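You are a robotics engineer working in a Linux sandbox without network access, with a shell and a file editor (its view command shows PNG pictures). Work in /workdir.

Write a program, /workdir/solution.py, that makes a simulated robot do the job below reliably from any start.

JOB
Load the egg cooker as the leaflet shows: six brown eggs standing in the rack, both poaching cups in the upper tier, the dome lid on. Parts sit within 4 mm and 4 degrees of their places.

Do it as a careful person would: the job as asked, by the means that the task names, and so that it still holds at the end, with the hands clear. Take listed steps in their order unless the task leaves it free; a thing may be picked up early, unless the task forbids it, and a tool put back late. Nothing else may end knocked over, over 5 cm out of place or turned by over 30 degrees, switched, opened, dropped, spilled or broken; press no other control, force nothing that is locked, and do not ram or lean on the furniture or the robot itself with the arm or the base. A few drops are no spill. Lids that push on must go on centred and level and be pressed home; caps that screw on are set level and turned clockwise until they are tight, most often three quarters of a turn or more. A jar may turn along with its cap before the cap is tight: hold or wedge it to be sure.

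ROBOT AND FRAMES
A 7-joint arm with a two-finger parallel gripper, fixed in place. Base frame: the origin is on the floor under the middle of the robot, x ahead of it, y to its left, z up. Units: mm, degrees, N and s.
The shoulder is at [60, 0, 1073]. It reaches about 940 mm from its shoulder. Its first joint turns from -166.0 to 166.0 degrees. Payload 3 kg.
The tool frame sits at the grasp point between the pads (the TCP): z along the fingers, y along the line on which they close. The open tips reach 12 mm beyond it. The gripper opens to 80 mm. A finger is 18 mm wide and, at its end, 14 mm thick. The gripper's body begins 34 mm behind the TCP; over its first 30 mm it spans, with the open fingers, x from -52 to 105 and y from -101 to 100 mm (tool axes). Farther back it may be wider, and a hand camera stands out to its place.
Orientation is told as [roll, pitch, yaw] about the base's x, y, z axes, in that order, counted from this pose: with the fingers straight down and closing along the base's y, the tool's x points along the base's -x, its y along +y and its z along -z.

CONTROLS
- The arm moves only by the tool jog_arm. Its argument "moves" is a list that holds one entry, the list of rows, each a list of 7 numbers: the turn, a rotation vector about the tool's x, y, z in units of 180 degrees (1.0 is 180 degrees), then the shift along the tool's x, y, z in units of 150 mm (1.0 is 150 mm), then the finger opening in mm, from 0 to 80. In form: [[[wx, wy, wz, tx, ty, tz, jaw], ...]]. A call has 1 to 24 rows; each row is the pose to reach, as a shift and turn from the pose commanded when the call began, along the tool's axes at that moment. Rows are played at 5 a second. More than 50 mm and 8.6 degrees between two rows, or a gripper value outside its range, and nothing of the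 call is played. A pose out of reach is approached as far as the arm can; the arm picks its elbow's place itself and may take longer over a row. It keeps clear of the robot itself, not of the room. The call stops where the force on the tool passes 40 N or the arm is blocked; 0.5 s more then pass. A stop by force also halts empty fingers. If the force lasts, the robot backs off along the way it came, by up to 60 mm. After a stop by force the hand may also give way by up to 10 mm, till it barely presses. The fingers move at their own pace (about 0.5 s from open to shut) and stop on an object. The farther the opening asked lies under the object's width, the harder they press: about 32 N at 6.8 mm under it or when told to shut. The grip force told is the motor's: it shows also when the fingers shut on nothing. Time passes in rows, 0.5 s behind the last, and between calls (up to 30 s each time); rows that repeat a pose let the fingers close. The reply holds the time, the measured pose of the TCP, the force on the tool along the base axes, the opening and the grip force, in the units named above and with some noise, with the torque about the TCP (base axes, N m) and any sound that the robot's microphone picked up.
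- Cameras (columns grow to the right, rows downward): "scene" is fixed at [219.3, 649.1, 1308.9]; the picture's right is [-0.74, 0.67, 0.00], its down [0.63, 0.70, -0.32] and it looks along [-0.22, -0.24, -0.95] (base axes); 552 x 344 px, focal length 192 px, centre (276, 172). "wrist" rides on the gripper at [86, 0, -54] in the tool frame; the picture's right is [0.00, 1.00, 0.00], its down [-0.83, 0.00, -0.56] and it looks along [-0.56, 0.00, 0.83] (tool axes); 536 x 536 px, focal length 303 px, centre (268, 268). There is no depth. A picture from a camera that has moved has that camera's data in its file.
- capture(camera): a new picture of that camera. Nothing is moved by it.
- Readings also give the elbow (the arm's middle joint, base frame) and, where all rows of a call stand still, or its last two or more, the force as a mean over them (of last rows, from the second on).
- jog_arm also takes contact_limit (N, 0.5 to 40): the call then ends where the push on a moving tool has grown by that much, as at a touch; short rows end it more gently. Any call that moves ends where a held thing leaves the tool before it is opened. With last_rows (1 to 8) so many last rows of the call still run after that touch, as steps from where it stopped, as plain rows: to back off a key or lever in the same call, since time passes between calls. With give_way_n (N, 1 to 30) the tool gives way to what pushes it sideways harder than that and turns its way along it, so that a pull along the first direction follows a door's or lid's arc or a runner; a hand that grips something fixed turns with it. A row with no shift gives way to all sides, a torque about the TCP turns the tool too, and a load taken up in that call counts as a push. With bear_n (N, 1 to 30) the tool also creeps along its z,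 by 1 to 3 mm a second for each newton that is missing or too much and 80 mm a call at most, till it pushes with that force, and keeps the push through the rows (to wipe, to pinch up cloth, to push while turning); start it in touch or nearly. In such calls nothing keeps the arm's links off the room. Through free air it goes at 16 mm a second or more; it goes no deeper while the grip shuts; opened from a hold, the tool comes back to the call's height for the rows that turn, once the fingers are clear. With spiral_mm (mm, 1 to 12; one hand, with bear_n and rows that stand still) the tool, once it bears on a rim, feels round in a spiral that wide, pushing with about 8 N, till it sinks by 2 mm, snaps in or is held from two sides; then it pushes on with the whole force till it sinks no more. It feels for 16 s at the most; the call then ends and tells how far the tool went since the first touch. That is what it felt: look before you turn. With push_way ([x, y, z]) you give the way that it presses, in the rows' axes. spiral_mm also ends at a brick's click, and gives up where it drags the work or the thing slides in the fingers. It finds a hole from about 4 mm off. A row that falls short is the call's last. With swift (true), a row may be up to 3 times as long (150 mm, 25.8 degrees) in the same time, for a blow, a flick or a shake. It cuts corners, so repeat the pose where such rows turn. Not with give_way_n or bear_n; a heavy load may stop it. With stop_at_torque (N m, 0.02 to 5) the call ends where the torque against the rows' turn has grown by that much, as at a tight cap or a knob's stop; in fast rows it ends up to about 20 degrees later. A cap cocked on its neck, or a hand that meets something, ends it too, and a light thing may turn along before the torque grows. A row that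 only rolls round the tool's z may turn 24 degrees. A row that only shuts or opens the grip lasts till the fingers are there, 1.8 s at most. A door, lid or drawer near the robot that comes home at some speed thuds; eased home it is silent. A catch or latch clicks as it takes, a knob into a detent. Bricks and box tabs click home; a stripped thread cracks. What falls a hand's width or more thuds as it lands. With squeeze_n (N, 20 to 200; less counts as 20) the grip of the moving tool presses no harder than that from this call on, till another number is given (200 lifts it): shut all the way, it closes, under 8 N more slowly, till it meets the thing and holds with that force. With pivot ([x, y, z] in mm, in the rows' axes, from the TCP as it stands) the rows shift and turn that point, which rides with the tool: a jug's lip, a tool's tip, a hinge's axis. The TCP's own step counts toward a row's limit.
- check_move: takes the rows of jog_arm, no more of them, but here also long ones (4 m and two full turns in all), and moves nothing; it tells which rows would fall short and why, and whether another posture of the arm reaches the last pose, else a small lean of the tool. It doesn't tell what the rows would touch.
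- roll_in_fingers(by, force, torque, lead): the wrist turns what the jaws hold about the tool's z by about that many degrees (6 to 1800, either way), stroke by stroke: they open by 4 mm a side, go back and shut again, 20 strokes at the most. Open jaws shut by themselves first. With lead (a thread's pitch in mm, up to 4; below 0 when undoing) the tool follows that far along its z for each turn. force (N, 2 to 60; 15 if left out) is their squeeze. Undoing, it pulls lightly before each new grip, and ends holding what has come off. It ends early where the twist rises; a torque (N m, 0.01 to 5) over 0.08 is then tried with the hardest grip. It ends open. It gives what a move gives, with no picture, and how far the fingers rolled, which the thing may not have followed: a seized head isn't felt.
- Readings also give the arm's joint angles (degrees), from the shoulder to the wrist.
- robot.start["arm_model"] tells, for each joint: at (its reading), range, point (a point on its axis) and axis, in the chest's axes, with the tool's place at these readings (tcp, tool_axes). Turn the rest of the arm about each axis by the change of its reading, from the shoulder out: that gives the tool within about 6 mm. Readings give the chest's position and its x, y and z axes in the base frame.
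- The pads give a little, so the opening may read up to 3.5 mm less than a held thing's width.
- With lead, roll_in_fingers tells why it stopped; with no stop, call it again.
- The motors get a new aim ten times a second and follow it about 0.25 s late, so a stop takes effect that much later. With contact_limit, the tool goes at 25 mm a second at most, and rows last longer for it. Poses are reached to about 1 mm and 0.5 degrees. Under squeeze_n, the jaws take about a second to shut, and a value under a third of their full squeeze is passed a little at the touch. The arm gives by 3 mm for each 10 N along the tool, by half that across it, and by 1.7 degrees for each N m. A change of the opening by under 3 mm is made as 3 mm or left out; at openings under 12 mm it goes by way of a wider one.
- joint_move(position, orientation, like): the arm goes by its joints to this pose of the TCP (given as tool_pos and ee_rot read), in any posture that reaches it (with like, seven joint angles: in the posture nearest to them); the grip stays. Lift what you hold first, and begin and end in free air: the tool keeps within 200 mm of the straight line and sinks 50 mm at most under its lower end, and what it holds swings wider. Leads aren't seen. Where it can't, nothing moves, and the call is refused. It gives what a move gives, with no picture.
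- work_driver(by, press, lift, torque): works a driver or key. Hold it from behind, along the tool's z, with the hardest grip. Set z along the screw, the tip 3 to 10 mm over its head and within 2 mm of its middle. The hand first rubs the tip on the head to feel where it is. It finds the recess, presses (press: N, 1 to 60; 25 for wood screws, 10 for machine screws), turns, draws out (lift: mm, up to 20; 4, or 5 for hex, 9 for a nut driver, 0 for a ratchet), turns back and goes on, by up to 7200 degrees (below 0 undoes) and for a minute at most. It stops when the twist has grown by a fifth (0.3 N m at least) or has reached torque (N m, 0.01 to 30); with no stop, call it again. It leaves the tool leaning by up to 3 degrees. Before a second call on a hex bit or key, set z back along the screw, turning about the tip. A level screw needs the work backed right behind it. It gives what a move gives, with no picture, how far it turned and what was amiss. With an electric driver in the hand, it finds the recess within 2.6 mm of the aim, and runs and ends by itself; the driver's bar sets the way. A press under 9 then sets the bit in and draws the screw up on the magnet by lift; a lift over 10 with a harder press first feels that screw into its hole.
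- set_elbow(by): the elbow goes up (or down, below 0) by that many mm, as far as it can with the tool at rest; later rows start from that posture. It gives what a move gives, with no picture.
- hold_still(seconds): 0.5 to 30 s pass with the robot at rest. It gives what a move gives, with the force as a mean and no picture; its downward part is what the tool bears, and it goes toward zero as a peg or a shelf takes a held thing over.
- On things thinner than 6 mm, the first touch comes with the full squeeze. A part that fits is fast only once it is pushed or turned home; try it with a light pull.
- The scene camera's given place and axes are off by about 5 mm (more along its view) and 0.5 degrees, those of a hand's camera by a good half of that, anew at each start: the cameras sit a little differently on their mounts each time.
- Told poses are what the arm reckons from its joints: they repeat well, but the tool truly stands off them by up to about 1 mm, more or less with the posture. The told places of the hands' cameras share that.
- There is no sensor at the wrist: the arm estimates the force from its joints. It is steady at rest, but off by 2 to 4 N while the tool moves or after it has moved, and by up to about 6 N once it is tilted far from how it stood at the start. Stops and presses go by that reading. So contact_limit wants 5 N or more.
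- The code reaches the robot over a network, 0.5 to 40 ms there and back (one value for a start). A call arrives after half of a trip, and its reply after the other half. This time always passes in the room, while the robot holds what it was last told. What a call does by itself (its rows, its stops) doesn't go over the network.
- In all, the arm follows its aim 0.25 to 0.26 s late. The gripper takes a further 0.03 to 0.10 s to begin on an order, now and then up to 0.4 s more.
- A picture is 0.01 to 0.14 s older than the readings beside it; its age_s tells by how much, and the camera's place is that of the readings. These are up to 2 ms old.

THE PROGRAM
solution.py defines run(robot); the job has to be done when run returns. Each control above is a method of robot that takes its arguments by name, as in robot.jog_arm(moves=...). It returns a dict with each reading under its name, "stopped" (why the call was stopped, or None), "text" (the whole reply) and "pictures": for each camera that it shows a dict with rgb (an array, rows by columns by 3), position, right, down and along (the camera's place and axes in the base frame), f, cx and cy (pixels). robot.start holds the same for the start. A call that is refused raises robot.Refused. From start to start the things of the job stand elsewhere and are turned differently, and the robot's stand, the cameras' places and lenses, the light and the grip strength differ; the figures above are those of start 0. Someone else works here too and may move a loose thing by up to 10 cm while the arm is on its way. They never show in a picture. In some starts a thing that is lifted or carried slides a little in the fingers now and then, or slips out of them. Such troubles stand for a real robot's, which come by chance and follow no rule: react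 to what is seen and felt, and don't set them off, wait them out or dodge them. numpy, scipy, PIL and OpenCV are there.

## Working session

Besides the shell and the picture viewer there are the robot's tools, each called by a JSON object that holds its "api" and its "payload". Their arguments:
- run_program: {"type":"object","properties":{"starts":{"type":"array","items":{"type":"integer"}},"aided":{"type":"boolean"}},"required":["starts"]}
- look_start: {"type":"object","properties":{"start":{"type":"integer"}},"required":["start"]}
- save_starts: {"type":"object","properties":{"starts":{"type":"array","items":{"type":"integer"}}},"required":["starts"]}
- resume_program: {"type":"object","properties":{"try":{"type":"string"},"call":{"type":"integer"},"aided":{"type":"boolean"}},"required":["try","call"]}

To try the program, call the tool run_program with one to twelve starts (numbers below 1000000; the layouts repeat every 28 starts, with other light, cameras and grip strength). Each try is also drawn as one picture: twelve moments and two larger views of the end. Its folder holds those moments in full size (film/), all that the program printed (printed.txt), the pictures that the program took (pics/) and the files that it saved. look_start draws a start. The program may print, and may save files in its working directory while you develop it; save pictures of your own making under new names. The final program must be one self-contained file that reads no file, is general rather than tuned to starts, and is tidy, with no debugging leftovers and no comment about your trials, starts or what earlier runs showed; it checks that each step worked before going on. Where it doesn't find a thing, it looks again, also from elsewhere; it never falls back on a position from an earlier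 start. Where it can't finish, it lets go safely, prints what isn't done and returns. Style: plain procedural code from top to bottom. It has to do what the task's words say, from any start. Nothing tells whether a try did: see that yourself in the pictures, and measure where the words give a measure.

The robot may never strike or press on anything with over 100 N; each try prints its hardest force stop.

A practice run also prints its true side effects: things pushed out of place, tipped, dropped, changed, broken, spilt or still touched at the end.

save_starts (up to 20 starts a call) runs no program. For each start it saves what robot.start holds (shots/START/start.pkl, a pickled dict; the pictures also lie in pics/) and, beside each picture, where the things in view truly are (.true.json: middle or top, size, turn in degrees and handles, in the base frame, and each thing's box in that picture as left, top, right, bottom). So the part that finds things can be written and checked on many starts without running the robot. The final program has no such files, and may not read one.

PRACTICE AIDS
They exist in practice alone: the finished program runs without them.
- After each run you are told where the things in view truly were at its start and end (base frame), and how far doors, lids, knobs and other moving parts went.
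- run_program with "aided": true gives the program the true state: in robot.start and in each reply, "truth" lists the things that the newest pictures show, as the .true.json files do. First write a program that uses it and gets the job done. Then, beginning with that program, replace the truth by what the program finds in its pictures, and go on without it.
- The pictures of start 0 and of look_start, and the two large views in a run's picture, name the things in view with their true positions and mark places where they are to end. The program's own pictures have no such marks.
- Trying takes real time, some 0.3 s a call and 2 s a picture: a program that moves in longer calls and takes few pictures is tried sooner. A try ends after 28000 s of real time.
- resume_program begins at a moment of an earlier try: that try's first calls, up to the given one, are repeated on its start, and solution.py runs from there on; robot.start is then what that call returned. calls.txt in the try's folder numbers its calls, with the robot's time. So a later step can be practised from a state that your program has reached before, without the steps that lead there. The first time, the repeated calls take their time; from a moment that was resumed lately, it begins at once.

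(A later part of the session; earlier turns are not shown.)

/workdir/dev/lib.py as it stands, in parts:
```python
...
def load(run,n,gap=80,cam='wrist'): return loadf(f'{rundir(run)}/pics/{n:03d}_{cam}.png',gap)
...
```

{"api": "run_program", "payload": {"starts": [300,301,302,303,304,305,306,307,308,309,310,311], "aided": false}}

```text
start 300: the program ran to its end; ended at 958 s after 510 calls; force stops 0; side effects: none; picture: runs/048_start300/film.png
truly, at the start (base frame, mm): egg cooker base middle [408.0, 620.0, 770.0], turned -44.0 degrees; egg rack middle [277.0, 846.0, 773.0], turned -36.0 degrees; brown egg middle [71.0, 745.0, 783.0], turned -49.0 degrees; brown egg middle [113.0, 699.0, 783.0], turned -49.0 degrees; brown egg middle [154.0, 652.0, 783.0], turned -49.0 degrees; brown egg middle [117.0, 786.0, 783.0], turned -49.0 degrees; brown egg middle [159.0, 740.0, 783.0], turned -49.0 degrees; brown egg middle [200.0, 694.0, 783.0], turned -49.0 degrees; upper tier middle [495.0, 365.0, 801.0], turned -21.0 degrees; poaching cup middle [599.0, 241.0, 762.0], turned -41.0 degrees; poaching cup middle [664.0, 316.0, 762.0], turned -41.0 degrees; dome lid middle [632.0, 521.0, 789.0], turned -41.0 degrees; black cutting board middle [605.0, 408.0, 744.0], turned -41.0 degrees
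truly, at the end (base frame, mm): egg cooker base middle [408.0, 620.0, 770.0], turned -44.0 degrees; egg rack middle [409.0, 621.0, 809.0], turned -45.0 degrees; upper tier middle [409.0, 621.0, 845.0], turned -45.0 degrees; poaching cup middle [440.0, 591.0, 860.0], turned 25.0 degrees; poaching cup middle [378.0, 653.0, 860.0], turned 6.0 degrees; dome lid middle [409.0, 621.0, 903.0], turned -19.0 degrees; grey cutting board middle [210.0, 786.0, 744.0], turned -48.0 degrees; egg cooker leaflet middle [613.0, 897.0, 873.0], turned -44.0 degrees; pink egg holder middle [136.0, 721.0, 756.0], turned -47.0 degrees; black cutting board middle [605.0, 408.0, 744.0], turned -41.0 degrees
The egg cooker is loaded.

start 301: the program ran to its end; ended at 827 s after 445 calls; force stops 0; side effects: none; picture: runs/048_start301/film.png
truly, at the start (base frame, mm): egg cooker base middle [386.0, 599.0, 770.0], turned -47.0 degrees; egg rack middle [280.0, 852.0, 773.0], turned -34.0 degrees; brown egg middle [77.0, 745.0, 783.0], turned -47.0 degrees; brown egg middle [120.0, 700.0, 783.0], turned -47.0 degrees; brown egg middle [163.0, 655.0, 783.0], turned -47.0 degrees; brown egg middle [122.0, 787.0, 783.0], turned -47.0 degrees; brown egg middle [165.0, 743.0, 783.0], turned -47.0 degrees; brown egg middle [208.0, 698.0, 783.0], turned -47.0 degrees; upper tier middle [506.0, 363.0, 801.0], turned -27.0 degrees; poaching cup middle [596.0, 228.0, 762.0], turned -47.0 degrees; poaching cup middle [670.0, 297.0, 762.0], turned -47.0 degrees; dome lid middle [658.0, 504.0, 789.0], turned -47.0 degrees; pink egg holder middle [143.0, 721.0, 756.0], turned -46.0 degrees
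truly, at the end (base frame, mm): egg cooker base middle [386.0, 599.0, 770.0], turned -47.0 degrees; egg rack middle [387.0, 600.0, 809.0], turned -47.0 degrees; brown egg middle [401.0, 650.0, 807.0], turned -79.0 degrees; upper tier middle [387.0, 600.0, 845.0], turned -47.0 degrees; poaching cup middle [417.0, 568.0, 860.0], turned 17.0 degrees; poaching cup middle [357.0, 632.0, 860.0], turned 8.0 degrees; dome lid middle [386.0, 600.0, 903.0], turned -28.0 degrees; grey cutting board middle [215.0, 790.0, 744.0], turned -46.0 degrees; pink egg holder middle [142.0, 721.0, 756.0], turned -46.0 degrees; black cutting board middle [620.0, 394.0, 744.0], turned -47.0 degrees
The egg cooker is loaded.

start 302: the program ran to its end; ended at 769 s after 414 calls; force stops 0; side effects: none; picture: runs/048_start302/film.png
truly, at the start (base frame, mm): egg cooker base middle [388.0, 604.0, 770.0], turned -53.0 degrees; egg rack middle [281.0, 858.0, 773.0], turned -37.0 degrees; brown egg middle [72.0, 762.0, 783.0], turned -50.0 degrees; brown egg middle [113.0, 715.0, 783.0], turned -50.0 degrees; brown egg middle [153.0, 668.0, 783.0], turned -50.0 degrees; brown egg middle [119.0, 802.0, 783.0], turned -50.0 degrees; brown egg middle [160.0, 755.0, 783.0], turned -50.0 degrees; brown egg middle [200.0, 708.0, 783.0], turned -50.0 degrees; upper tier middle [516.0, 366.0, 801.0], turned -25.0 degrees; poaching cup middle [612.0, 236.0, 762.0], turned -45.0 degrees; poaching cup middle [683.0, 307.0, 762.0], turned -45.0 degrees; dome lid middle [663.0, 514.0, 789.0], turned -45.0 degrees
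truly, at the end (base frame, mm): egg cooker base middle [388.0, 604.0, 770.0], turned -53.0 degrees; egg rack middle [388.0, 606.0, 809.0], turned -54.0 degrees; upper tier middle [388.0, 606.0, 845.0], turned -53.0 degrees; poaching cup middle [415.0, 571.0, 860.0], turned 9.0 degrees; poaching cup middle [363.0, 642.0, 860.0], turned 10.0 degrees; dome lid middle [388.0, 606.0, 903.0], turned -24.0 degrees; grey cutting board middle [212.0, 799.0, 744.0], turned -49.0 degrees; pink egg holder middle [137.0, 736.0, 756.0], turned -49.0 degrees; egg cooker leaflet middle [574.0, 908.0, 873.0], turned -45.0 degrees
The egg cooker is loaded.

start 303: the program ran to its end; ended at 754 s after 399 calls; force stops 0; side effects: none; picture: runs/048_start303/film.png
truly, at the start (base frame, mm): egg cooker base middle [362.0, 572.0, 770.0], turned -49.0 degrees; egg rack middle [273.0, 852.0, 773.0], turned -29.0 degrees; brown egg middle [81.0, 728.0, 783.0], turned -42.0 degrees; brown egg middle [127.0, 687.0, 783.0], turned -42.0 degrees; brown egg middle [174.0, 646.0, 783.0], turned -42.0 degrees; brown egg middle [122.0, 774.0, 783.0], turned -42.0 degrees; brown egg middle [168.0, 733.0, 783.0], turned -42.0 degrees; brown egg middle [215.0, 692.0, 783.0], turned -42.0 degrees; upper tier middle [503.0, 386.0, 801.0], turned -24.0 degrees; poaching cup middle [601.0, 257.0, 762.0], turned -44.0 degrees; poaching cup middle [670.0, 329.0, 762.0], turned -44.0 degrees; dome lid middle [647.0, 535.0, 789.0], turned -44.0 degrees; pink egg holder middle [148.0, 710.0, 756.0], turned -41.0 degrees; grey cutting board middle [214.0, 785.0, 744.0], turned -41.0 degrees
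truly, at the end (base frame, mm): egg cooker base middle [362.0, 572.0, 770.0], turned -49.0 degrees; egg rack middle [363.0, 573.0, 809.0], turned -49.0 degrees; upper tier middle [362.0, 572.0, 845.0], turned -49.0 degrees; poaching cup middle [391.0, 539.0, 860.0], turned 15.0 degrees; poaching cup middle [333.0, 605.0, 860.0], turned 6.0 degrees; dome lid middle [362.0, 573.0, 903.0], turned -20.0 degrees; pink egg holder middle [148.0, 710.0, 756.0], turned -41.0 degrees; grey cutting board middle [214.0, 785.0, 744.0], turned -41.0 degrees; black cutting board middle [615.0, 423.0, 744.0], turned -44.0 degrees
The egg cooker is loaded.

start 304: the program ran to its end; ended at 767 s after 400 calls; force stops 0; side effects: none; picture: runs/048_start304/film.png
truly, at the start (base frame, mm): egg cooker base middle [376.0, 583.0, 770.0], turned -48.0 degrees; egg rack middle [279.0, 857.0, 773.0], turned -28.0 degrees; brown egg middle [89.0, 729.0, 783.0], turned -41.0 degrees; brown egg middle [137.0, 689.0, 783.0], turned -41.0 degrees; brown egg middle [184.0, 649.0, 783.0], turned -41.0 degrees; brown egg middle [129.0, 776.0, 783.0], turned -41.0 degrees; brown egg middle [177.0, 736.0, 783.0], turned -41.0 degrees; brown egg middle [224.0, 696.0, 783.0], turned -41.0 degrees; upper tier middle [500.0, 373.0, 801.0], turned -27.0 degrees; poaching cup middle [591.0, 239.0, 762.0], turned -47.0 degrees; poaching cup middle [664.0, 307.0, 762.0], turned -47.0 degrees; dome lid middle [652.0, 515.0, 789.0], turned -47.0 degrees; black cutting board middle [614.0, 404.0, 744.0], turned -47.0 degrees
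truly, at the end (base frame, mm): egg cooker base middle [376.0, 583.0, 770.0], turned -48.0 degrees; egg rack middle [377.0, 584.0, 809.0], turned -49.0 degrees; upper tier middle [377.0, 583.0, 845.0], turned -48.0 degrees; poaching cup middle [407.0, 550.0, 860.0], turned 13.0 degrees; poaching cup middle [348.0, 616.0, 860.0], turned 7.0 degrees; dome lid middle [376.0, 583.0, 903.0], turned -26.0 degrees; pink egg holder middle [157.0, 712.0, 756.0], turned -40.0 degrees; grey cutting board middle [221.0, 789.0, 744.0], turned -40.0 degrees; black cutting board middle [614.0, 404.0, 744.0], turned -47.0 degrees
The egg cooker is loaded.

start 305: the program ran to its end; ended at 829 s after 438 calls; force stops 0; side effects: none; picture: runs/048_start305/film.png
truly, at the start (base frame, mm): egg cooker base middle [360.0, 590.0, 770.0], turned -48.0 degrees; egg rack middle [272.0, 847.0, 773.0], turned -32.0 degrees; brown egg middle [75.0, 730.0, 783.0], turned -44.0 degrees; brown egg middle [120.0, 687.0, 783.0], turned -44.0 degrees; brown egg middle [165.0, 645.0, 783.0], turned -44.0 degrees; brown egg middle [118.0, 775.0, 783.0], turned -44.0 degrees; brown egg middle [162.0, 732.0, 783.0], turned -44.0 degrees; brown egg middle [207.0, 689.0, 783.0], turned -44.0 degrees; upper tier middle [514.0, 369.0, 801.0], turned -24.0 degrees; poaching cup middle [611.0, 239.0, 762.0], turned -44.0 degrees; poaching cup middle [681.0, 311.0, 762.0], turned -44.0 degrees; dome lid middle [660.0, 518.0, 789.0], turned -44.0 degrees; pink egg holder middle [141.0, 710.0, 756.0], turned -44.0 degrees
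truly, at the end (base frame, mm): egg cooker base middle [360.0, 591.0, 770.0], turned -48.0 degrees; egg rack middle [361.0, 592.0, 809.0], turned -48.0 degrees; upper tier middle [360.0, 591.0, 845.0], turned -48.0 degrees; poaching cup middle [390.0, 558.0, 860.0], turned 15.0 degrees; poaching cup middle [331.0, 623.0, 860.0], turned 16.0 degrees; dome lid middle [360.0, 591.0, 903.0], turned -20.0 degrees; pink egg holder middle [141.0, 710.0, 756.0], turned -44.0 degrees; grey cutting board middle [210.0, 782.0, 744.0], turned -44.0 degrees
The egg cooker is loaded.

start 306: the program ran to its end; ended at 752 s after 394 calls; force stops 0; side effects: none; picture: runs/048_start306/film.png
truly, at the start (base frame, mm): egg cooker base middle [389.0, 598.0, 770.0], turned -51.0 degrees; egg rack middle [271.0, 853.0, 773.0], turned -28.0 degrees; brown egg middle [81.0, 724.0, 783.0], turned -41.0 degrees; brown egg middle [129.0, 684.0, 783.0], turned -41.0 degrees; brown egg middle [177.0, 645.0, 783.0], turned -41.0 degrees; brown egg middle [121.0, 772.0, 783.0], turned -41.0 degrees; brown egg middle [169.0, 732.0, 783.0], turned -41.0 degrees; brown egg middle [216.0, 692.0, 783.0], turned -41.0 degrees; upper tier middle [507.0, 373.0, 801.0], turned -23.0 degrees; poaching cup middle [606.0, 245.0, 762.0], turned -43.0 degrees; poaching cup middle [675.0, 318.0, 762.0], turned -43.0 degrees; dome lid middle [650.0, 525.0, 789.0], turned -43.0 degrees; black cutting board middle [619.0, 412.0, 744.0], turned -43.0 degrees
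truly, at the end (base frame, mm): egg cooker base middle [389.0, 598.0, 770.0], turned -51.0 degrees; egg rack middle [390.0, 599.0, 809.0], turned -51.0 degrees; upper tier middle [389.0, 598.0, 845.0], turned -51.0 degrees; poaching cup middle [417.0, 563.0, 860.0], turned 14.0 degrees; poaching cup middle [362.0, 632.0, 860.0], turned 14.0 degrees; dome lid middle [389.0, 598.0, 903.0], turned -22.0 degrees; pink egg holder middle [149.0, 709.0, 756.0], turned -40.0 degrees; grey cutting board middle [213.0, 784.0, 744.0], turned -40.0 degrees; black cutting board middle [619.0, 412.0, 744.0], turned -43.0 degrees; egg cooker leaflet middle [652.0, 867.0, 873.0], turned -47.0 degrees
The egg cooker is loaded.

start 307: the program ran to its end; ended at 788 s after 420 calls; force stops 0; side effects: none; picture: runs/048_start307/film.png
truly, at the start (base frame, mm): egg cooker base middle [385.0, 612.0, 770.0], turned -45.0 degrees; egg rack middle [280.0, 847.0, 773.0], turned -30.0 degrees; brown egg middle [86.0, 725.0, 783.0], turned -42.0 degrees; brown egg middle [133.0, 683.0, 783.0], turned -43.0 degrees; brown egg middle [179.0, 642.0, 783.0], turned -43.0 degrees; brown egg middle [128.0, 771.0, 783.0], turned -43.0 degrees; brown egg middle [174.0, 729.0, 783.0], turned -43.0 degrees; brown egg middle [220.0, 688.0, 783.0], turned -42.0 degrees; upper tier middle [475.0, 389.0, 801.0], turned -28.0 degrees; poaching cup middle [564.0, 253.0, 762.0], turned -48.0 degrees; poaching cup middle [638.0, 321.0, 762.0], turned -48.0 degrees; dome lid middle [629.0, 528.0, 789.0], turned -48.0 degrees; pink egg holder middle [153.0, 706.0, 756.0], turned -42.0 degrees
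truly, at the end (base frame, mm): egg cooker base middle [385.0, 612.0, 770.0], turned -45.0 degrees; egg rack middle [386.0, 613.0, 809.0], turned -44.0 degrees; upper tier middle [385.0, 612.0, 845.0], turned -45.0 degrees; poaching cup middle [416.0, 581.0, 860.0], turned 15.0 degrees; poaching cup middle [354.0, 643.0, 860.0], turned 12.0 degrees; dome lid middle [385.0, 612.0, 903.0], turned -27.0 degrees; pink egg holder middle [153.0, 707.0, 756.0], turned -42.0 degrees; grey cutting board middle [220.0, 780.0, 744.0], turned -42.0 degrees; black cutting board middle [590.0, 418.0, 744.0], turned -48.0 degrees; egg cooker leaflet middle [589.0, 925.0, 873.0], turned -42.0 degrees
The egg cooker is loaded.

start 308: the program ran to its end; ended at 757 s after 392 calls; force stops 0; side effects: none; picture: runs/048_start308/film.png
truly, at the start (base frame, mm): egg cooker base middle [404.0, 612.0, 770.0], turned -44.0 degrees; egg rack middle [274.0, 855.0, 773.0], turned -28.0 degrees; brown egg middle [85.0, 726.0, 783.0], turned -41.0 degrees; brown egg middle [132.0, 686.0, 783.0], turned -41.0 degrees; brown egg middle [180.0, 646.0, 783.0], turned -41.0 degrees; brown egg middle [124.0, 773.0, 783.0], turned -41.0 degrees; brown egg middle [172.0, 733.0, 783.0], turned -41.0 degrees; brown egg middle [219.0, 694.0, 783.0], turned -41.0 degrees; upper tier middle [497.0, 385.0, 801.0], turned -27.0 degrees; poaching cup middle [588.0, 252.0, 762.0], turned -47.0 degrees; poaching cup middle [661.0, 320.0, 762.0], turned -47.0 degrees; dome lid middle [648.0, 528.0, 789.0], turned -47.0 degrees
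truly, at the end (base frame, mm): egg cooker base middle [404.0, 612.0, 770.0], turned -44.0 degrees; egg rack middle [404.0, 614.0, 809.0], turned -45.0 degrees; upper tier middle [405.0, 613.0, 845.0], turned -45.0 degrees; poaching cup middle [435.0, 582.0, 860.0], turned 16.0 degrees; poaching cup middle [373.0, 644.0, 860.0], turned 5.0 degrees; dome lid middle [405.0, 614.0, 903.0], turned -26.0 degrees; grey cutting board middle [216.0, 786.0, 744.0], turned -40.0 degrees; pink egg holder middle [152.0, 709.0, 756.0], turned -40.0 degrees; black cutting board middle [611.0, 417.0, 744.0], turned -47.0 degrees; egg cooker leaflet middle [683.0, 862.0, 873.0], turned -42.0 degrees
The egg cooker is loaded.

start 309: the program ran to its end; ended at 832 s after 437 calls; force stops 0; side effects: none; picture: runs/048_start309/film.png
truly, at the start (base frame, mm): egg cooker base middle [361.0, 582.0, 770.0], turned -42.0 degrees; egg rack middle [283.0, 850.0, 773.0], turned -34.0 degrees; brown egg middle [81.0, 742.0, 783.0], turned -47.0 degrees; brown egg middle [124.0, 697.0, 783.0], turned -47.0 degrees; brown egg middle [167.0, 653.0, 783.0], turned -47.0 degrees; brown egg middle [126.0, 785.0, 783.0], turned -47.0 degrees; brown egg middle [169.0, 740.0, 783.0], turned -47.0 degrees; brown egg middle [212.0, 696.0, 783.0], turned -47.0 degrees; upper tier middle [485.0, 383.0, 801.0], turned -28.0 degrees; poaching cup middle [574.0, 247.0, 762.0], turned -48.0 degrees; poaching cup middle [648.0, 314.0, 762.0], turned -48.0 degrees; dome lid middle [640.0, 522.0, 789.0], turned -48.0 degrees; pink egg holder middle [146.0, 719.0, 756.0], turned -46.0 degrees
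truly, at the end (base frame, mm): egg cooker base middle [361.0, 582.0, 770.0], turned -42.0 degrees; egg rack middle [362.0, 584.0, 809.0], turned -42.0 degrees; upper tier middle [361.0, 582.0, 845.0], turned -42.0 degrees; poaching cup middle [393.0, 553.0, 860.0], turned 18.0 degrees; poaching cup middle [328.0, 612.0, 860.0], turned 21.0 degrees; dome lid middle [361.0, 583.0, 903.0], turned -25.0 degrees; pink egg holder middle [146.0, 719.0, 756.0], turned -46.0 degrees; grey cutting board middle [218.0, 788.0, 744.0], turned -46.0 degrees; black cutting board middle [600.0, 412.0, 744.0], turned -48.0 degrees
The egg cooker is loaded.

start 310: the program ran to its end; ended at 808 s after 423 calls; force stops 0; side effects: none; picture: runs/048_start310/film.png
truly, at the start (base frame, mm): egg cooker base middle [408.0, 613.0, 770.0], turned -38.0 degrees; egg rack middle [274.0, 834.0, 773.0], turned -35.0 degrees; brown egg middle [71.0, 728.0, 783.0], turned -47.0 degrees; brown egg middle [114.0, 683.0, 783.0], turned -48.0 degrees; brown egg middle [156.0, 637.0, 783.0], turned -48.0 degrees; brown egg middle [116.0, 770.0, 783.0], turned -47.0 degrees; brown egg middle [159.0, 725.0, 783.0], turned -47.0 degrees; brown egg middle [201.0, 680.0, 783.0], turned -47.0 degrees; upper tier middle [510.0, 365.0, 801.0], turned -22.0 degrees; poaching cup middle [612.0, 239.0, 762.0], turned -42.0 degrees; poaching cup middle [679.0, 313.0, 762.0], turned -42.0 degrees; dome lid middle [650.0, 519.0, 789.0], turned -42.0 degrees; black cutting board middle [621.0, 406.0, 744.0], turned -42.0 degrees
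truly, at the end (base frame, mm): egg cooker base middle [408.0, 613.0, 770.0], turned -38.0 degrees; egg rack middle [409.0, 614.0, 809.0], turned -39.0 degrees; upper tier middle [409.0, 614.0, 845.0], turned -39.0 degrees; poaching cup middle [442.0, 587.0, 860.0], turned 30.0 degrees; poaching cup middle [374.0, 642.0, 860.0], turned 28.0 degrees; dome lid middle [408.0, 614.0, 903.0], turned -21.0 degrees; grey cutting board middle [209.0, 772.0, 744.0], turned -47.0 degrees; egg cooker leaflet middle [558.0, 920.0, 873.0], turned -40.0 degrees; pink egg holder middle [136.0, 704.0, 756.0], turned -47.0 degrees; black cutting board middle [621.0, 406.0, 744.0], turned -42.0 degrees
The egg cooker is loaded.

start 311: the program ran to its end; ended at 853 s after 453 calls; force stops 0; side effects: none; picture: runs/048_start311/film.png
truly, at the start (base frame, mm): egg cooker base middle [378.0, 590.0, 770.0], turned -44.0 degrees; egg rack middle [297.0, 855.0, 773.0], turned -34.0 degrees; brown egg middle [95.0, 747.0, 783.0], turned -47.0 degrees; brown egg middle [138.0, 702.0, 783.0], turned -47.0 degrees; brown egg middle [181.0, 657.0, 783.0], turned -47.0 degrees; brown egg middle [140.0, 790.0, 783.0], turned -47.0 degrees; brown egg middle [183.0, 745.0, 783.0], turned -47.0 degrees; brown egg middle [226.0, 700.0, 783.0], turned -47.0 degrees; upper tier middle [508.0, 357.0, 801.0], turned -19.0 degrees; poaching cup middle [618.0, 237.0, 762.0], turned -39.0 degrees; poaching cup middle [680.0, 315.0, 762.0], turned -39.0 degrees; dome lid middle [638.0, 519.0, 789.0], turned -39.0 degrees
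truly, at the end (base frame, mm): egg cooker base middle [378.0, 590.0, 770.0], turned -44.0 degrees; egg rack middle [379.0, 592.0, 809.0], turned -45.0 degrees; brown egg middle [430.0, 606.0, 807.0], turned 155.0 degrees; upper tier middle [379.0, 592.0, 845.0], turned -44.0 degrees; poaching cup middle [410.0, 562.0, 860.0], turned 26.0 degrees; poaching cup middle [348.0, 623.0, 860.0], turned 15.0 degrees; dome lid middle [379.0, 592.0, 903.0], turned -17.0 degrees; pink egg holder middle [160.0, 724.0, 756.0], turned -46.0 degrees; grey cutting board middle [233.0, 792.0, 744.0], turned -46.0 degrees; black cutting board middle [617.0, 404.0, 744.0], turned -39.0 degrees
The egg cooker is loaded.
```

```bash
cd /workdir; ls runs/048_start300 runs/048_start300/film | head -40; ls runs/048_start300/pics | wc -l; ls runs/048_start300/pics | tail -5; head -c 1500 runs/048_start300/calls.txt; echo; sed -n 60,75p runs/048_start300/calls.txt | cut -c1-250
```

```text
runs/048_start300:
calls.txt
film
film.png
pics
printed.txt
solution.py

runs/048_start300/film:
00_0s.png
01_42s.png
02_70s.png
03_110s.png
04_164s.png
05_230s.png
06_289s.png
07_405s.png
08_570s.png
09_745s.png
10_826s.png
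11_958s.png
262
552_wrist.png
560_wrist.json
560_wrist.png
562_wrist.json
562_wrist.png
1 6.3 s jog_arm
2 10.9 s jog_arm
3 12.0 s jog_arm
4 12.1 s capture
5 14.7 s jog_arm
6 14.8 s capture
7 16.9 s jog_arm
8 16.9 s capture
9 20.9 s jog_arm
10 20.9 s capture
11 25.1 s jog_arm
12 25.1 s capture
13 29.3 s jog_arm
14 29.3 s capture
15 34.9 s jog_arm
16 39.4 s jog_arm
17 42.2 s jog_arm
18 42.2 s capture
19 50.7 s jog_arm
20 50.7 s capture
21 56.0 s jog_arm
22 56.0 s capture
23 60.0 s jog_arm
24 60.0 s capture
25 63.9 s jog_arm
26 64.0 s capture
27 68.2 s jog_arm
28 68.3 s capture
29 69.9 s jog_arm
30 70.0 s capture
31 74.9 s jog_arm
32 76.1 s jog_arm
33 76.1 s capture
34 82.3 s jog_arm
35 82.3 s capture
36 83.5 s jog_arm
37 86.0 s jog_arm
38 87.6 s jog_arm
39 89.5 s jog_arm
40 91.2 s jog_arm
41 94.6 s jog_arm
42 94.7 s capture
43 95.9 s jog_arm
44 95.9 s capture
45 97.0 s jog_arm
46 98.8 s jog_arm
47 100.3 s jog_arm
48 101.6 s jog_arm
49 103.2 s jog_arm
50 104.9 s jog_arm
51 110.0 s jog_arm
52 110.7 s jog_arm
53 110.8 s capture
54 115.7 s jog_arm
55 115.7 s capture
56 121.0 s jog_arm
57 123.3 s jog_arm
58 123.3 s capture
59 129.3 s jog_arm
60 129.3 s capture
61 130.2 s jog_arm
62 133.0 s jog_arm
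63 134.5 s jog_arm
64 136.8 s jog_arm
65 138.6 s jog_arm
66 143.2 s jog_arm
67 146.6 s jog_arm
68 146.6 s capture
69 148.2 s jog_arm
70 148.2 s capture
71 149.2 s jog_arm
72 150.8 s jog_arm
73 151.5 s jog_arm
74 152.6 s jog_arm
75 154.2 s jog_arm
76 155.3 s jog_arm
77 157.1 s jog_arm
78 158.8 s jog_arm
79 163.9 s jog_arm
80 168.4 s jog_arm
81 169.5 s jog_arm
82 169.6 s captur
60 129.3 s capture
61 130.2 s jog_arm
62 133.0 s jog_arm
63 134.5 s jog_arm
64 136.8 s jog_arm
65 138.6 s jog_arm
66 143.2 s jog_arm
67 146.6 s jog_arm
68 146.6 s capture
69 148.2 s jog_arm
70 148.2 s capture
71 149.2 s jog_arm
72 150.8 s jog_arm
73 151.5 s jog_arm
74 152.6 s jog_arm
75 154.2 s jog_arm
```

View /workdir/runs/048_start300/film.png

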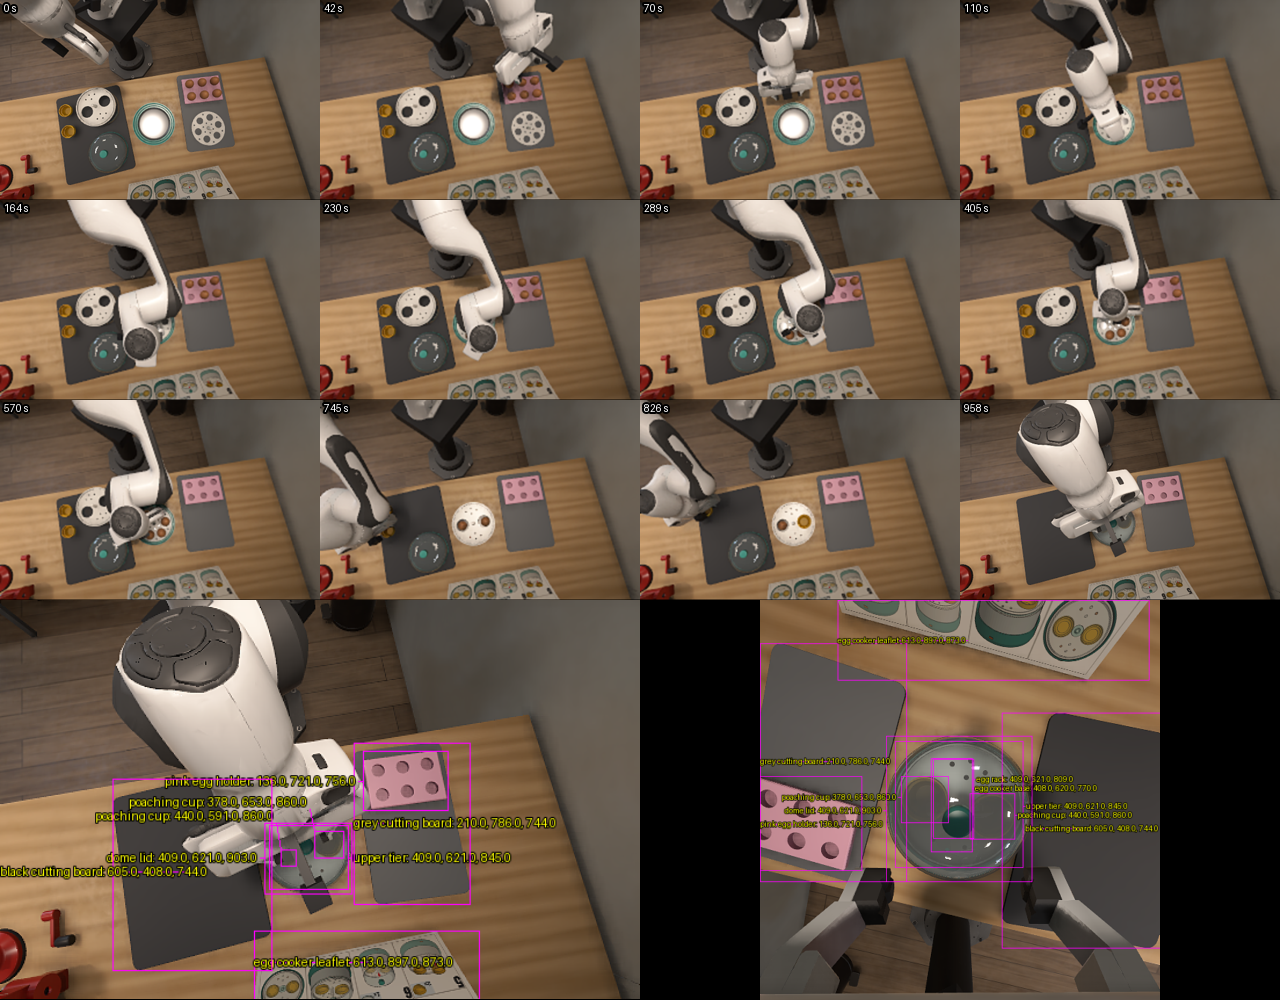

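```bash
cd /workdir; cat runs/048_start300/pics/560_wrist.json; echo; cat > dev/review.py <<'EOF'
import sys, glob, json, os
import numpy as np
from PIL import Image, ImageDraw
CP = np.array([86.2, 0.0, -54.2]); CA = np.array([[0, 1, 0], [-0.8271, 0, -0.5621], [-0.5621, 0, 0.8271]]).T
tiles=[]
for d in sorted(glob.glob(f'runs/{sys.argv[1]}_start*')):
    seq=[]
    for f in sorted(glob.glob(d+'/pics/*_wrist.json')):
        j=json.load(open(f))
        ax=np.array([j['right'],j['down'],j['along']]).T
        R=ax@CA.T; p=np.array(j['position'])-R@CP
        seq.append((f,p,np.degrees(np.arccos(np.clip(-R[2,2],-1,1)))))
    # runs of 6 shots at one point
    runs=[];i=0
    while i<len(seq):
        k=i
        while k<len(seq) and np.linalg.norm(seq[k][1]-seq[i][1])<3 and seq[k][2]<2: k+=1
        if k-i>=6: runs.append((i,k)); i=k
        else: i+=1
    egg=[r for r in runs if seq[r[0]][1][2]<890]
    cup=[r for r in runs if seq[r[0]][1][2]>=890]
    print(d,len(seq),'pics; egg inspections',[(a,b) for a,b in egg],'cup inspections',cup)
    if len(sys.argv)>2 and sys.argv[2] in d:
        for n,(f,p,l) in enumerate(seq): print('  ',n,os.path.basename(f),p.round(),round(l))
    im=Image.open(seq[egg[-1][1]-2][0].replace('.json','.png')).convert('RGB').crop((68,60,468,460))
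    ImageDraw.Draw(im).text((5,5),d[-3:],fill=(255,255,0)); tiles.append(im)
W=Image.new('RGB',(1600,400*((len(tiles)+3)//4)))
for k,t in enumerate(tiles): W.paste(t,(400*(k%4),400*(k//4)))
W.save(f'dev/eggs_{sys.argv[1]}.png')
EOF
python3 dev/review.py 048 start300
```

```text
{"position": [472.8, 558.2, 1085.7], "right": [-0.4559, -0.78, -0.4285], "down": [-0.8335, 0.2054, 0.5129], "along": [-0.3121, 0.5911, -0.7438], "f": 302.7, "cx": 268.0, "cy": 268.0, "age_s": 0.039}
runs/048_start300 130 pics; egg inspections [(88, 94)] cup inspections [(116, 122)]
   0 000_wrist.json [ 351.  354. 1102.] 0
   1 006_wrist.json [ 390.  583. 1047.] 34
   2 008_wrist.json [406. 620. 875.] 30
   3 010_wrist.json [405. 620. 875.] 0
   4 013_wrist.json [406. 620. 875.] 0
   5 015_wrist.json [406. 620. 876.] 0
   6 018_wrist.json [407. 620. 876.] 0
   7 024_wrist.json [ 171.  672. 1031.] 34
   8 027_wrist.json [ 607.  406. 1030.] 34
   9 030_wrist.json [ 394.  593. 1031.] 34
   10 032_wrist.json [ 171.  672. 1031.] 10
   11 035_wrist.json [ 607.  406. 1030.] 10
   12 037_wrist.json [353. 520. 886.] 25
   13 040_wrist.json [329. 539. 886.] 25
   14 044_wrist.json [277. 845. 882.] 34
   15 047_wrist.json [276. 846. 831.] 34
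   16 056_wrist.json [409. 620. 846.] 34
   17 058_wrist.json [408. 621. 846.] 34
   18 069_wrist.json [408. 619. 917.] 34
   19 071_wrist.json [409. 620. 868.] 34
   20 075_wrist.json [201. 694. 884.] 0
   21 078_wrist.json [201. 693. 835.] 0
   22 088_wrist.json [459. 633. 878.] 0
   23 090_wrist.json [459. 633. 833.] 0
   24 104_wrist.json [459. 633. 862.] 0
   25 108_wrist.json [459. 633. 863.] 0
   26 111_wrist.json [459. 634. 863.] 0
   27 115_wrist.json [459. 634. 863.] 0
   28 117_wrist.json [458. 634. 858.] 2
   29 121_wrist.json [155. 652. 884.] 0
   30 123_wrist.json [155. 653. 834.] 0
   31 132_wrist.json [422. 670. 878.] 0
   32 134_wrist.json [422. 671. 833.] 0
   33 148_wrist.json [422. 671. 863.] 0
   34 152_wrist.json [423. 671. 863.] 0
   35 155_wrist.json [422. 671. 863.] 0
   36 157_wrist.json [423. 671. 863.] 0
   37 161_wrist.json [423. 671. 857.] 0
   38 163_wrist.json [158. 740. 885.] 0
   39 165_wrist.json [159. 740. 834.] 0
   40 175_wrist.json [372. 656. 879.] 0
   41 177_wrist.json [373. 657. 834.] 0
   42 194_wrist.json [372. 658. 862.] 0
   43 197_wrist.json [372. 658. 863.] 0
   44 200_wrist.json [373. 658. 863.] 0
   45 204_wrist.json [373. 657. 863.] 0
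   46 207_wrist.json [372. 657. 858.] 2
   47 209_wrist.json [113. 699. 884.] 0
   48 211_wrist.json [113. 699. 833.] 0
   49 220_wrist.json [360. 607. 878.] 0
   50 222_wrist.json [359. 608. 832.] 0
   51 235_wrist.json [359. 608. 863.] 0
   52 238_wrist.json [358. 608. 863.] 0
   53 240_wrist.json [358. 608. 863.] 0
   54 243_wrist.json [358. 608. 864.] 0
   55 245_wrist.json [359. 607. 858.] 2
   56 253_wrist.json [359. 608. 878.] 0
   57 255_wrist.json [358. 607. 833.] 0
   58 266_wrist.json [358. 608. 863.] 0
   59 269_wrist.json [358. 608. 864.] 1
   60 271_wrist.json [358. 609. 863.] 0
   61 274_wrist.json [359. 608. 863.] 0
   62 276_wrist.json [358. 608. 857.] 1
   63 279_wrist.json [116. 786. 884.] 0
   64 281_wrist.json [117. 787. 834.] 0
   65 289_wrist.json [395. 570. 878.] 1
   66 291_wrist.json [394. 571. 833.] 0
   67 301_wrist.json [395. 570. 863.] 0
   68 303_wrist.json [395. 571. 863.] 0
   69 306_wrist.json [396. 571. 863.] 1
   70 310_wrist.json [395. 571. 863.] 0
   71 313_wrist.json [395. 571. 858.] 1
   72 315_wrist.json [ 72. 744. 889.] 0
   73 317_wrist.json [ 72. 745. 839.] 0
   74 325_wrist.json [445. 583. 883.] 1
   75 327_wrist.json [445. 583. 837.] 1
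   76 337_wrist.json [445. 583. 866.] 0
   77 339_wrist.json [445. 584. 867.] 1
   78 341_wrist.json [445. 584. 867.] 0
   79 343_wrist.json [446. 583. 867.] 0
   80 347_wrist.json [445. 584. 862.] 2
   81 357_wrist.json [445. 583. 883.] 0
   82 359_wrist.json [445. 583. 839.] 0
   83 368_wrist.json [445. 584. 867.] 0
   84 370_wrist.json [446. 584. 868.] 0
   85 372_wrist.json [445. 585. 868.] 0
   86 374_wrist.json [445. 584. 867.] 0
   87 376_wrist.json [446. 584. 862.] 0
   88 378_wrist.json [408. 620. 872.] 0
   89 380_wrist.json [408. 620. 873.] 0
   90 382_wrist.json [408. 620. 872.] 0
   91 384_wrist.json [408. 620. 872.] 0
   92 386_wrist.json [408. 619. 873.] 0
   93 389_wrist.json [408. 620. 872.] 1
   94 392_wrist.json [496. 363. 942.] 34
   95 394_wrist.json [494. 363. 891.] 34
   96 401_wrist.json [408. 620. 946.] 34
   97 414_wrist.json [409. 620. 985.] 34
   98 416_wrist.json [409. 620. 934.] 34
   99 418_wrist.json [665. 314. 869.] 0
   100 420_wrist.json [665. 315. 820.] 0
   101 432_wrist.json [ 626.  300. 1037.] 34
   102 434_wrist.json [ 674.  213. 1016.] 10
   103 436_wrist.json [ 574.  271. 1020.] 0
   104 439_wrist.json [666. 310. 870.] 1
   105 442_wrist.json [665. 309. 820.] 0
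   106 460_wrist.json [377. 653. 945.] 1
   107 462_wrist.json [377. 653. 911.] 0
   108 479_wrist.json [378. 652. 976.] 1
   109 481_wrist.json [378. 653. 927.] 0
   110 484_wrist.json [600. 239. 870.] 0
   111 486_wrist.json [599. 240. 820.] 0
   112 501_wrist.json [441. 591. 947.] 0
   113 503_wrist.json [440. 591. 911.] 0
   114 515_wrist.json [440. 590. 975.] 0
   115 517_wrist.json [441. 591. 926.] 0
   116 521_wrist.json [408. 620. 911.] 0
   117 523_wrist.json [408. 620. 911.] 0
   118 525_wrist.json [409. 620. 911.] 0
   119 527_wrist.json [408. 620. 911.] 0
   120 529_wrist.json [409. 620. 911.] 0
   121 531_wrist.json [408. 620. 910.] 0
   122 534_wrist.json [632. 521. 924.] 25
   123 536_wrist.json [632. 520. 875.] 25
   124 538_wrist.json [632. 520. 925.] 25
   125 540_wrist.json [588. 449. 924.] 25
   126 543_wrist.json [588. 449. 875.] 25
   127 552_wrist.json [409. 621. 987.] 25
   128 560_wrist.json [ 410.  622. 1037.] 25
   129 562_wrist.json [410. 620. 989.] 25
runs/048_start301 116 pics; egg inspections [(82, 88)] cup inspections [(105, 111)]
runs/048_start302 109 pics; egg inspections [(75, 81)] cup inspections [(98, 104)]
runs/048_start303 106 pics; egg inspections [(72, 78)] cup inspections [(95, 101)]
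runs/048_start304 108 pics; egg inspections [(74, 80)] cup inspections [(97, 103)]
runs/048_start305 114 pics; egg inspections [(75, 81)] cup inspections [(103, 109)]
runs/048_start306 108 pics; egg inspections [(74, 80)] cup inspections [(97, 103)]
runs/048_start307 112 pics; egg inspections [(78, 84)] cup inspections [(101, 107)]
runs/048_start308 105 pics; egg inspections [(71, 77)] cup inspections [(94, 100)]
runs/048_start309 113 pics; egg inspections [(74, 80)] cup inspections [(102, 108)]
runs/048_start310 117 pics; egg inspections [(80, 86)] cup inspections [(106, 112)]
runs/048_start311 117 pics; egg inspections [(79, 85)] cup inspections [(105, 111)]
```

View /workdir/dev/eggs_048.png

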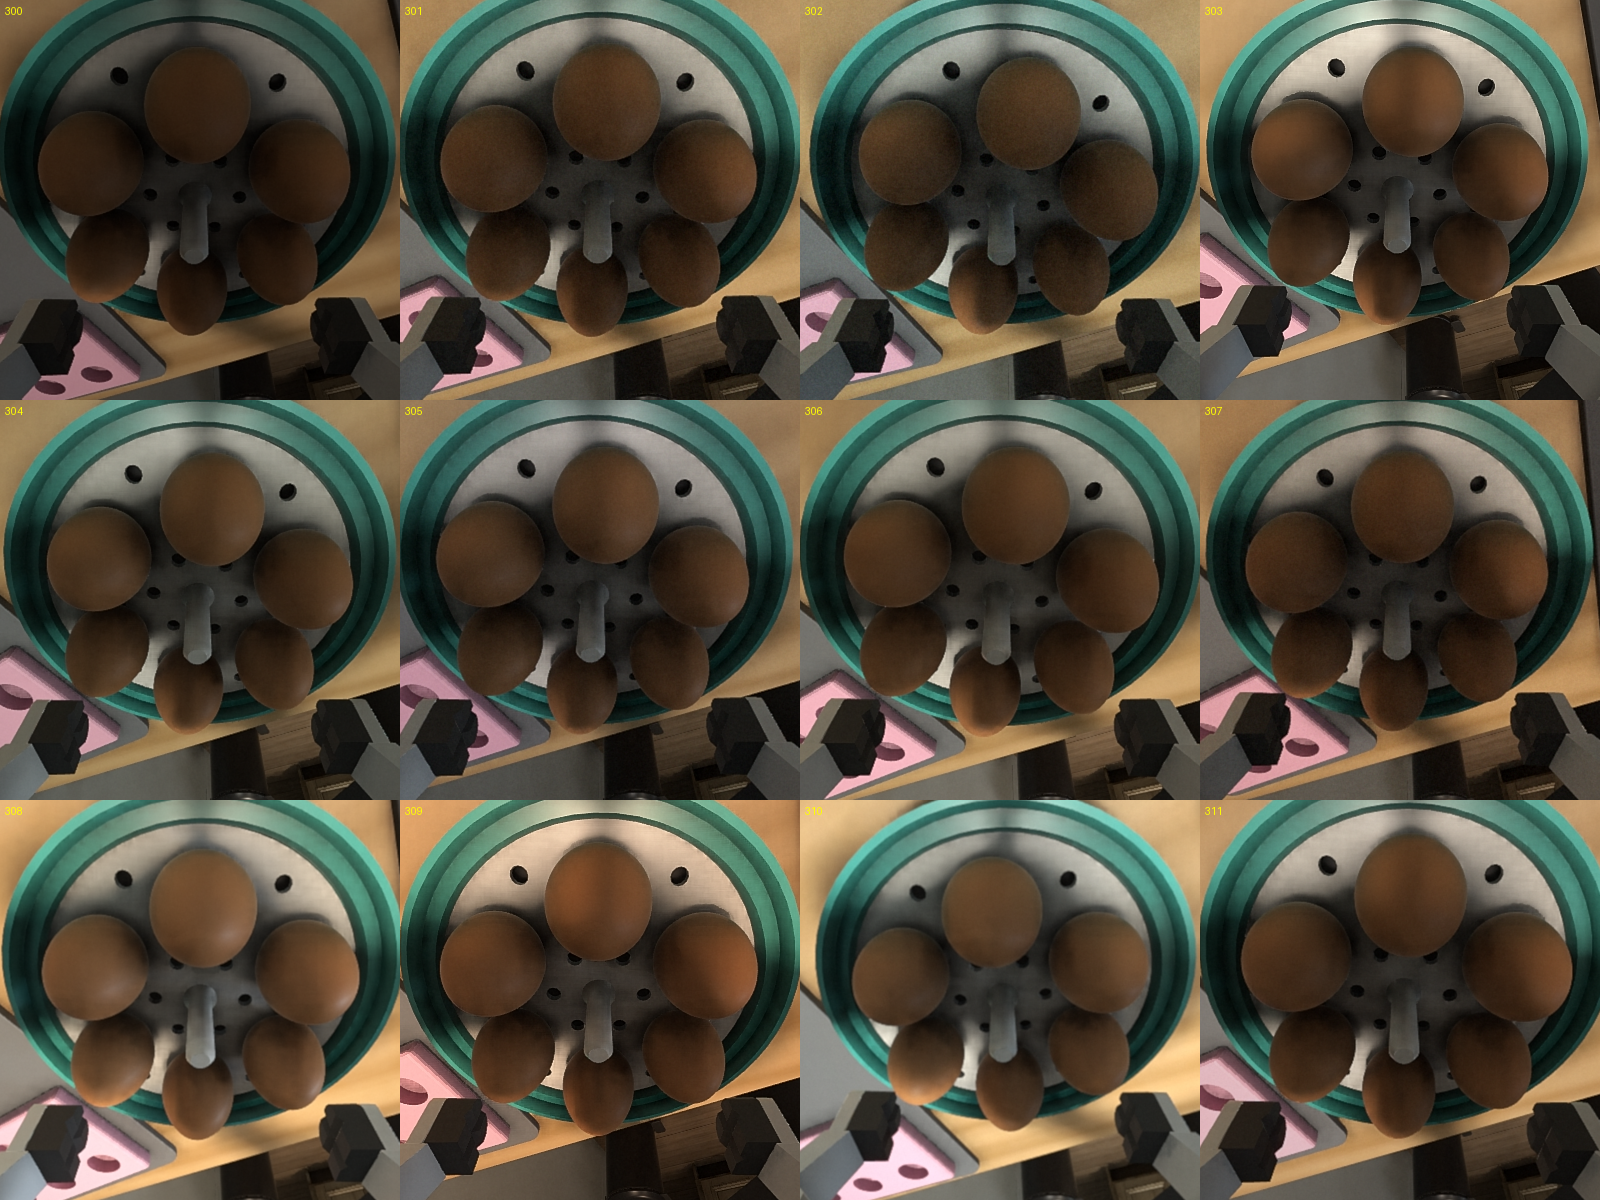

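```bash
cd /workdir; cat >> dev/review.py <<'EOF'
EOF
cat > dev/review2.py <<'EOF'
import sys, glob, json, os
import numpy as np
CP = np.array([86.2, 0.0, -54.2]); CA = np.array([[0, 1, 0], [-0.8271, 0, -0.5621], [-0.5621, 0, 0.8271]]).T
for d in sorted(glob.glob(f'runs/{sys.argv[1]}_start*')):
    seq=[]
    for f in sorted(glob.glob(d+'/pics/*_wrist.json')):
        j=json.load(open(f))
        ax=np.array([j['right'],j['down'],j['along']]).T
        R=ax@CA.T; p=np.array(j['position'])-R@CP
        seq.append((os.path.basename(f)[:3],p,np.degrees(np.arccos(np.clip(-R[2,2],-1,1)))))
    hunts=[seq[i][0] for i in range(13,len(seq)-2) if abs(seq[i][2]-34)<2 and abs(seq[i+1][2]-10)<2 and seq[i+2][2]<2 and seq[i][1][2]>1000]
    print(d,'hunts at',hunts)
    # print compactly from the first egg on
    if len(sys.argv)>2:
        last=None; out=[]
        for n,p,l in seq:
            if last is not None and np.hypot(*(p-last)[:2])<8: out[-1]+=f' {p[2]:.0f}'
            else: out.append(f'[{n}] ({p[0]:.0f},{p[1]:.0f}) {p[2]:.0f}')
            last=p
        print('   '+'\n   '.join(out[5:]))
EOF
python3 dev/review2.py 048
```

```text
runs/048_start300 hunts at ['432']
runs/048_start301 hunts at []
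runs/048_start302 hunts at []
runs/048_start303 hunts at []
runs/048_start304 hunts at []
runs/048_start305 hunts at ['403']
runs/048_start306 hunts at []
runs/048_start307 hunts at []
runs/048_start308 hunts at []
runs/048_start309 hunts at ['376']
runs/048_start310 hunts at []
runs/048_start311 hunts at []
```

```bash
cd /workdir; python3 dev/review2.py 048 v > /tmp/rev.txt; for s in 305 309; do awk "/start$s/{f=1;print;next} /^runs/{f=0} f" /tmp/rev.txt | tail -16; done; echo; python3 - <<'EOF'
import re
cur=None
for l in open('/tmp/rev.txt'):
    if l.startswith('runs'): print(l.strip()); continue
    zs=l.split(')')[1].split()
    if len(zs)>8: print('    long stay',l.strip())
EOF
```

```text
   [276] (73,730) 890 839
   [289] (395,553) 884 839 867 868 868 868 863
   [313] (359,589) 873 873 873 873 873 873
   [327] (514,369) 942 892
   [340] (359,590) 946 986 935
   [357] (680,312) 869 820
   [372] (329,622) 947 912 978 927
   [388] (610,240) 869 820
   [403] (574,223) 1037
   [405] (616,133) 1016
   [407] (520,199) 1020
   [409] (613,239) 872 821
   [425] (389,557) 948 913 977 927
   [445] (359,589) 913 912 912 912 912 912
   [458] (659,517) 924 875
   [468] (359,591) 986 1038 991
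   [284] (81,742) 887 839
   [296] (400,549) 882 838 866 868 867 867 862
   [324] (362,582) 873 872 872 872 872 872
   [337] (487,383) 941 891
   [347] (362,582) 945 984 934
   [362] (648,315) 869 819
   [376] (536,366) 1037
   [378] (597,289) 1015
   [380] (488,330) 1019
   [383] (609,351) 867 817
   [399] (330,611) 947 911 976 926
   [415] (573,246) 868 819
   [427] (393,552) 946 911 976 926
   [445] (362,582) 911 911 911 911 911 912
   [459] (641,521) 924 875
   [474] (361,582) 987 1038 990

runs/048_start300 hunts at ['432']
    long stay [220] (360,607) 878 832 863 863 863 864 858 878 833 863 864 863 863 857
    long stay [325] (445,583) 883 837 866 867 867 867 862 883 839 867 868 868 867 862
runs/048_start301 hunts at []
    long stay [181] (351,639) 878 834 863 864 864 864 859 879 833 863 864 864 864 859
runs/048_start302 hunts at []
runs/048_start303 hunts at []
runs/048_start304 hunts at []
runs/048_start305 hunts at ['403']
runs/048_start306 hunts at []
runs/048_start307 hunts at []
    long stay [083] (434,625) 878 833 863 863 864 864 857 879 834 862 863 864 864 858
runs/048_start308 hunts at []
runs/048_start309 hunts at ['376']
runs/048_start310 hunts at []
    long stay [289] (449,580) 883 838 867 867 867 867 862 882 837 867 867 868 868 862
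runs/048_start311 hunts at []
    long stay [311] (417,556) 883 838 867 867 867 868 862 882 838 867 867 867 867 862
```

```bash
cd /workdir; python3 - <<'EOF'
from PIL import Image, ImageDraw
rows=[('300',['420','432','436','442']),('305',[None,'403','407','409']),('309',[None,'376','380','383'])]
import glob,os
W=Image.new('RGB',(1600,1200))
for r,(s,ns) in enumerate(rows):
    names=sorted(os.path.basename(f)[:3] for f in glob.glob(f'runs/048_start{s}/pics/*_wrist.png'))
    ns[0]=names[names.index(ns[1])-1]
    for c,n in enumerate(ns):
        im=Image.open(f'runs/048_start{s}/pics/{n}_wrist.png').convert('RGB').resize((400,400))
        ImageDraw.Draw(im).text((5,5),s+' '+n,fill=(255,255,0)); W.paste(im,(400*c,400*r))
W.save('dev/hunts_048.png')
EOF
grep -n -A1 "start301" /tmp/rev.txt | head -3; awk "/start301/{f=1;print;next} /^runs/{f=0} f" /tmp/rev.txt; awk "/start310/{f=1;print;next} /^runs/{f=0} f" /tmp/rev.txt | tail -12
```

```text
36:runs/048_start301 hunts at []
37-   [029] (371,572) 1030
runs/048_start301 hunts at []
   [029] (371,572) 1030
   [032] (157,644) 1030
   [034] (577,395) 1031 1030
   [042] (332,498) 886
   [044] (301,522) 885
   [048] (279,851) 882 832
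   [060] (385,598) 845 845 918 867
   [087] (206,697) 884 835
   [100] (436,611) 879 834 863 864 864 863 858
   [130] (162,655) 885 834
   [141] (401,649) 879 833 863 863 864 863 859
   [169] (164,743) 884 835
   [181] (351,639) 878 834 863 864 864 864 859 879 833 863 864 864 864 859
   [246] (120,700) 885 835
   [257] (336,588) 878 834 863 863 864 864 859
   [283] (121,787) 884 834
   [294] (371,551) 880 833 863 864 864 864 859
   [327] (76,744) 889 840
   [340] (422,563) 883 838 868 868 868 868 863
   [362] (385,598) 872 873 873 873 872 873
   [376] (505,362) 942 892
   [392] (385,598) 945 985 935
   [404] (669,296) 869 819
   [417] (355,630) 946 912 977 926
   [433] (595,229) 870 820
   [442] (415,566) 946 911 977 927
   [458] (386,598) 912 912 912 912 912 911
   [472] (657,504) 923 875
   [481] (386,601) 987 1038 990
   [289] (449,580) 883 838 867 867 867 867 862 882 837 867 867 868 868 862
   [338] (408,612) 872 872 872 872 872 872
   [352] (511,364) 941 892
   [364] (408,612) 946 984 935
   [379] (677,314) 868 819 868
   [385] (630,348) 869 820
   [395] (374,640) 945 911 977 926
   [412] (611,238) 870 820
   [422] (442,584) 946 911 976 926
   [439] (409,612) 912 911 911 911 911 911
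   [452] (650,518) 924 875
   [462] (409,612) 987 1037 987
```

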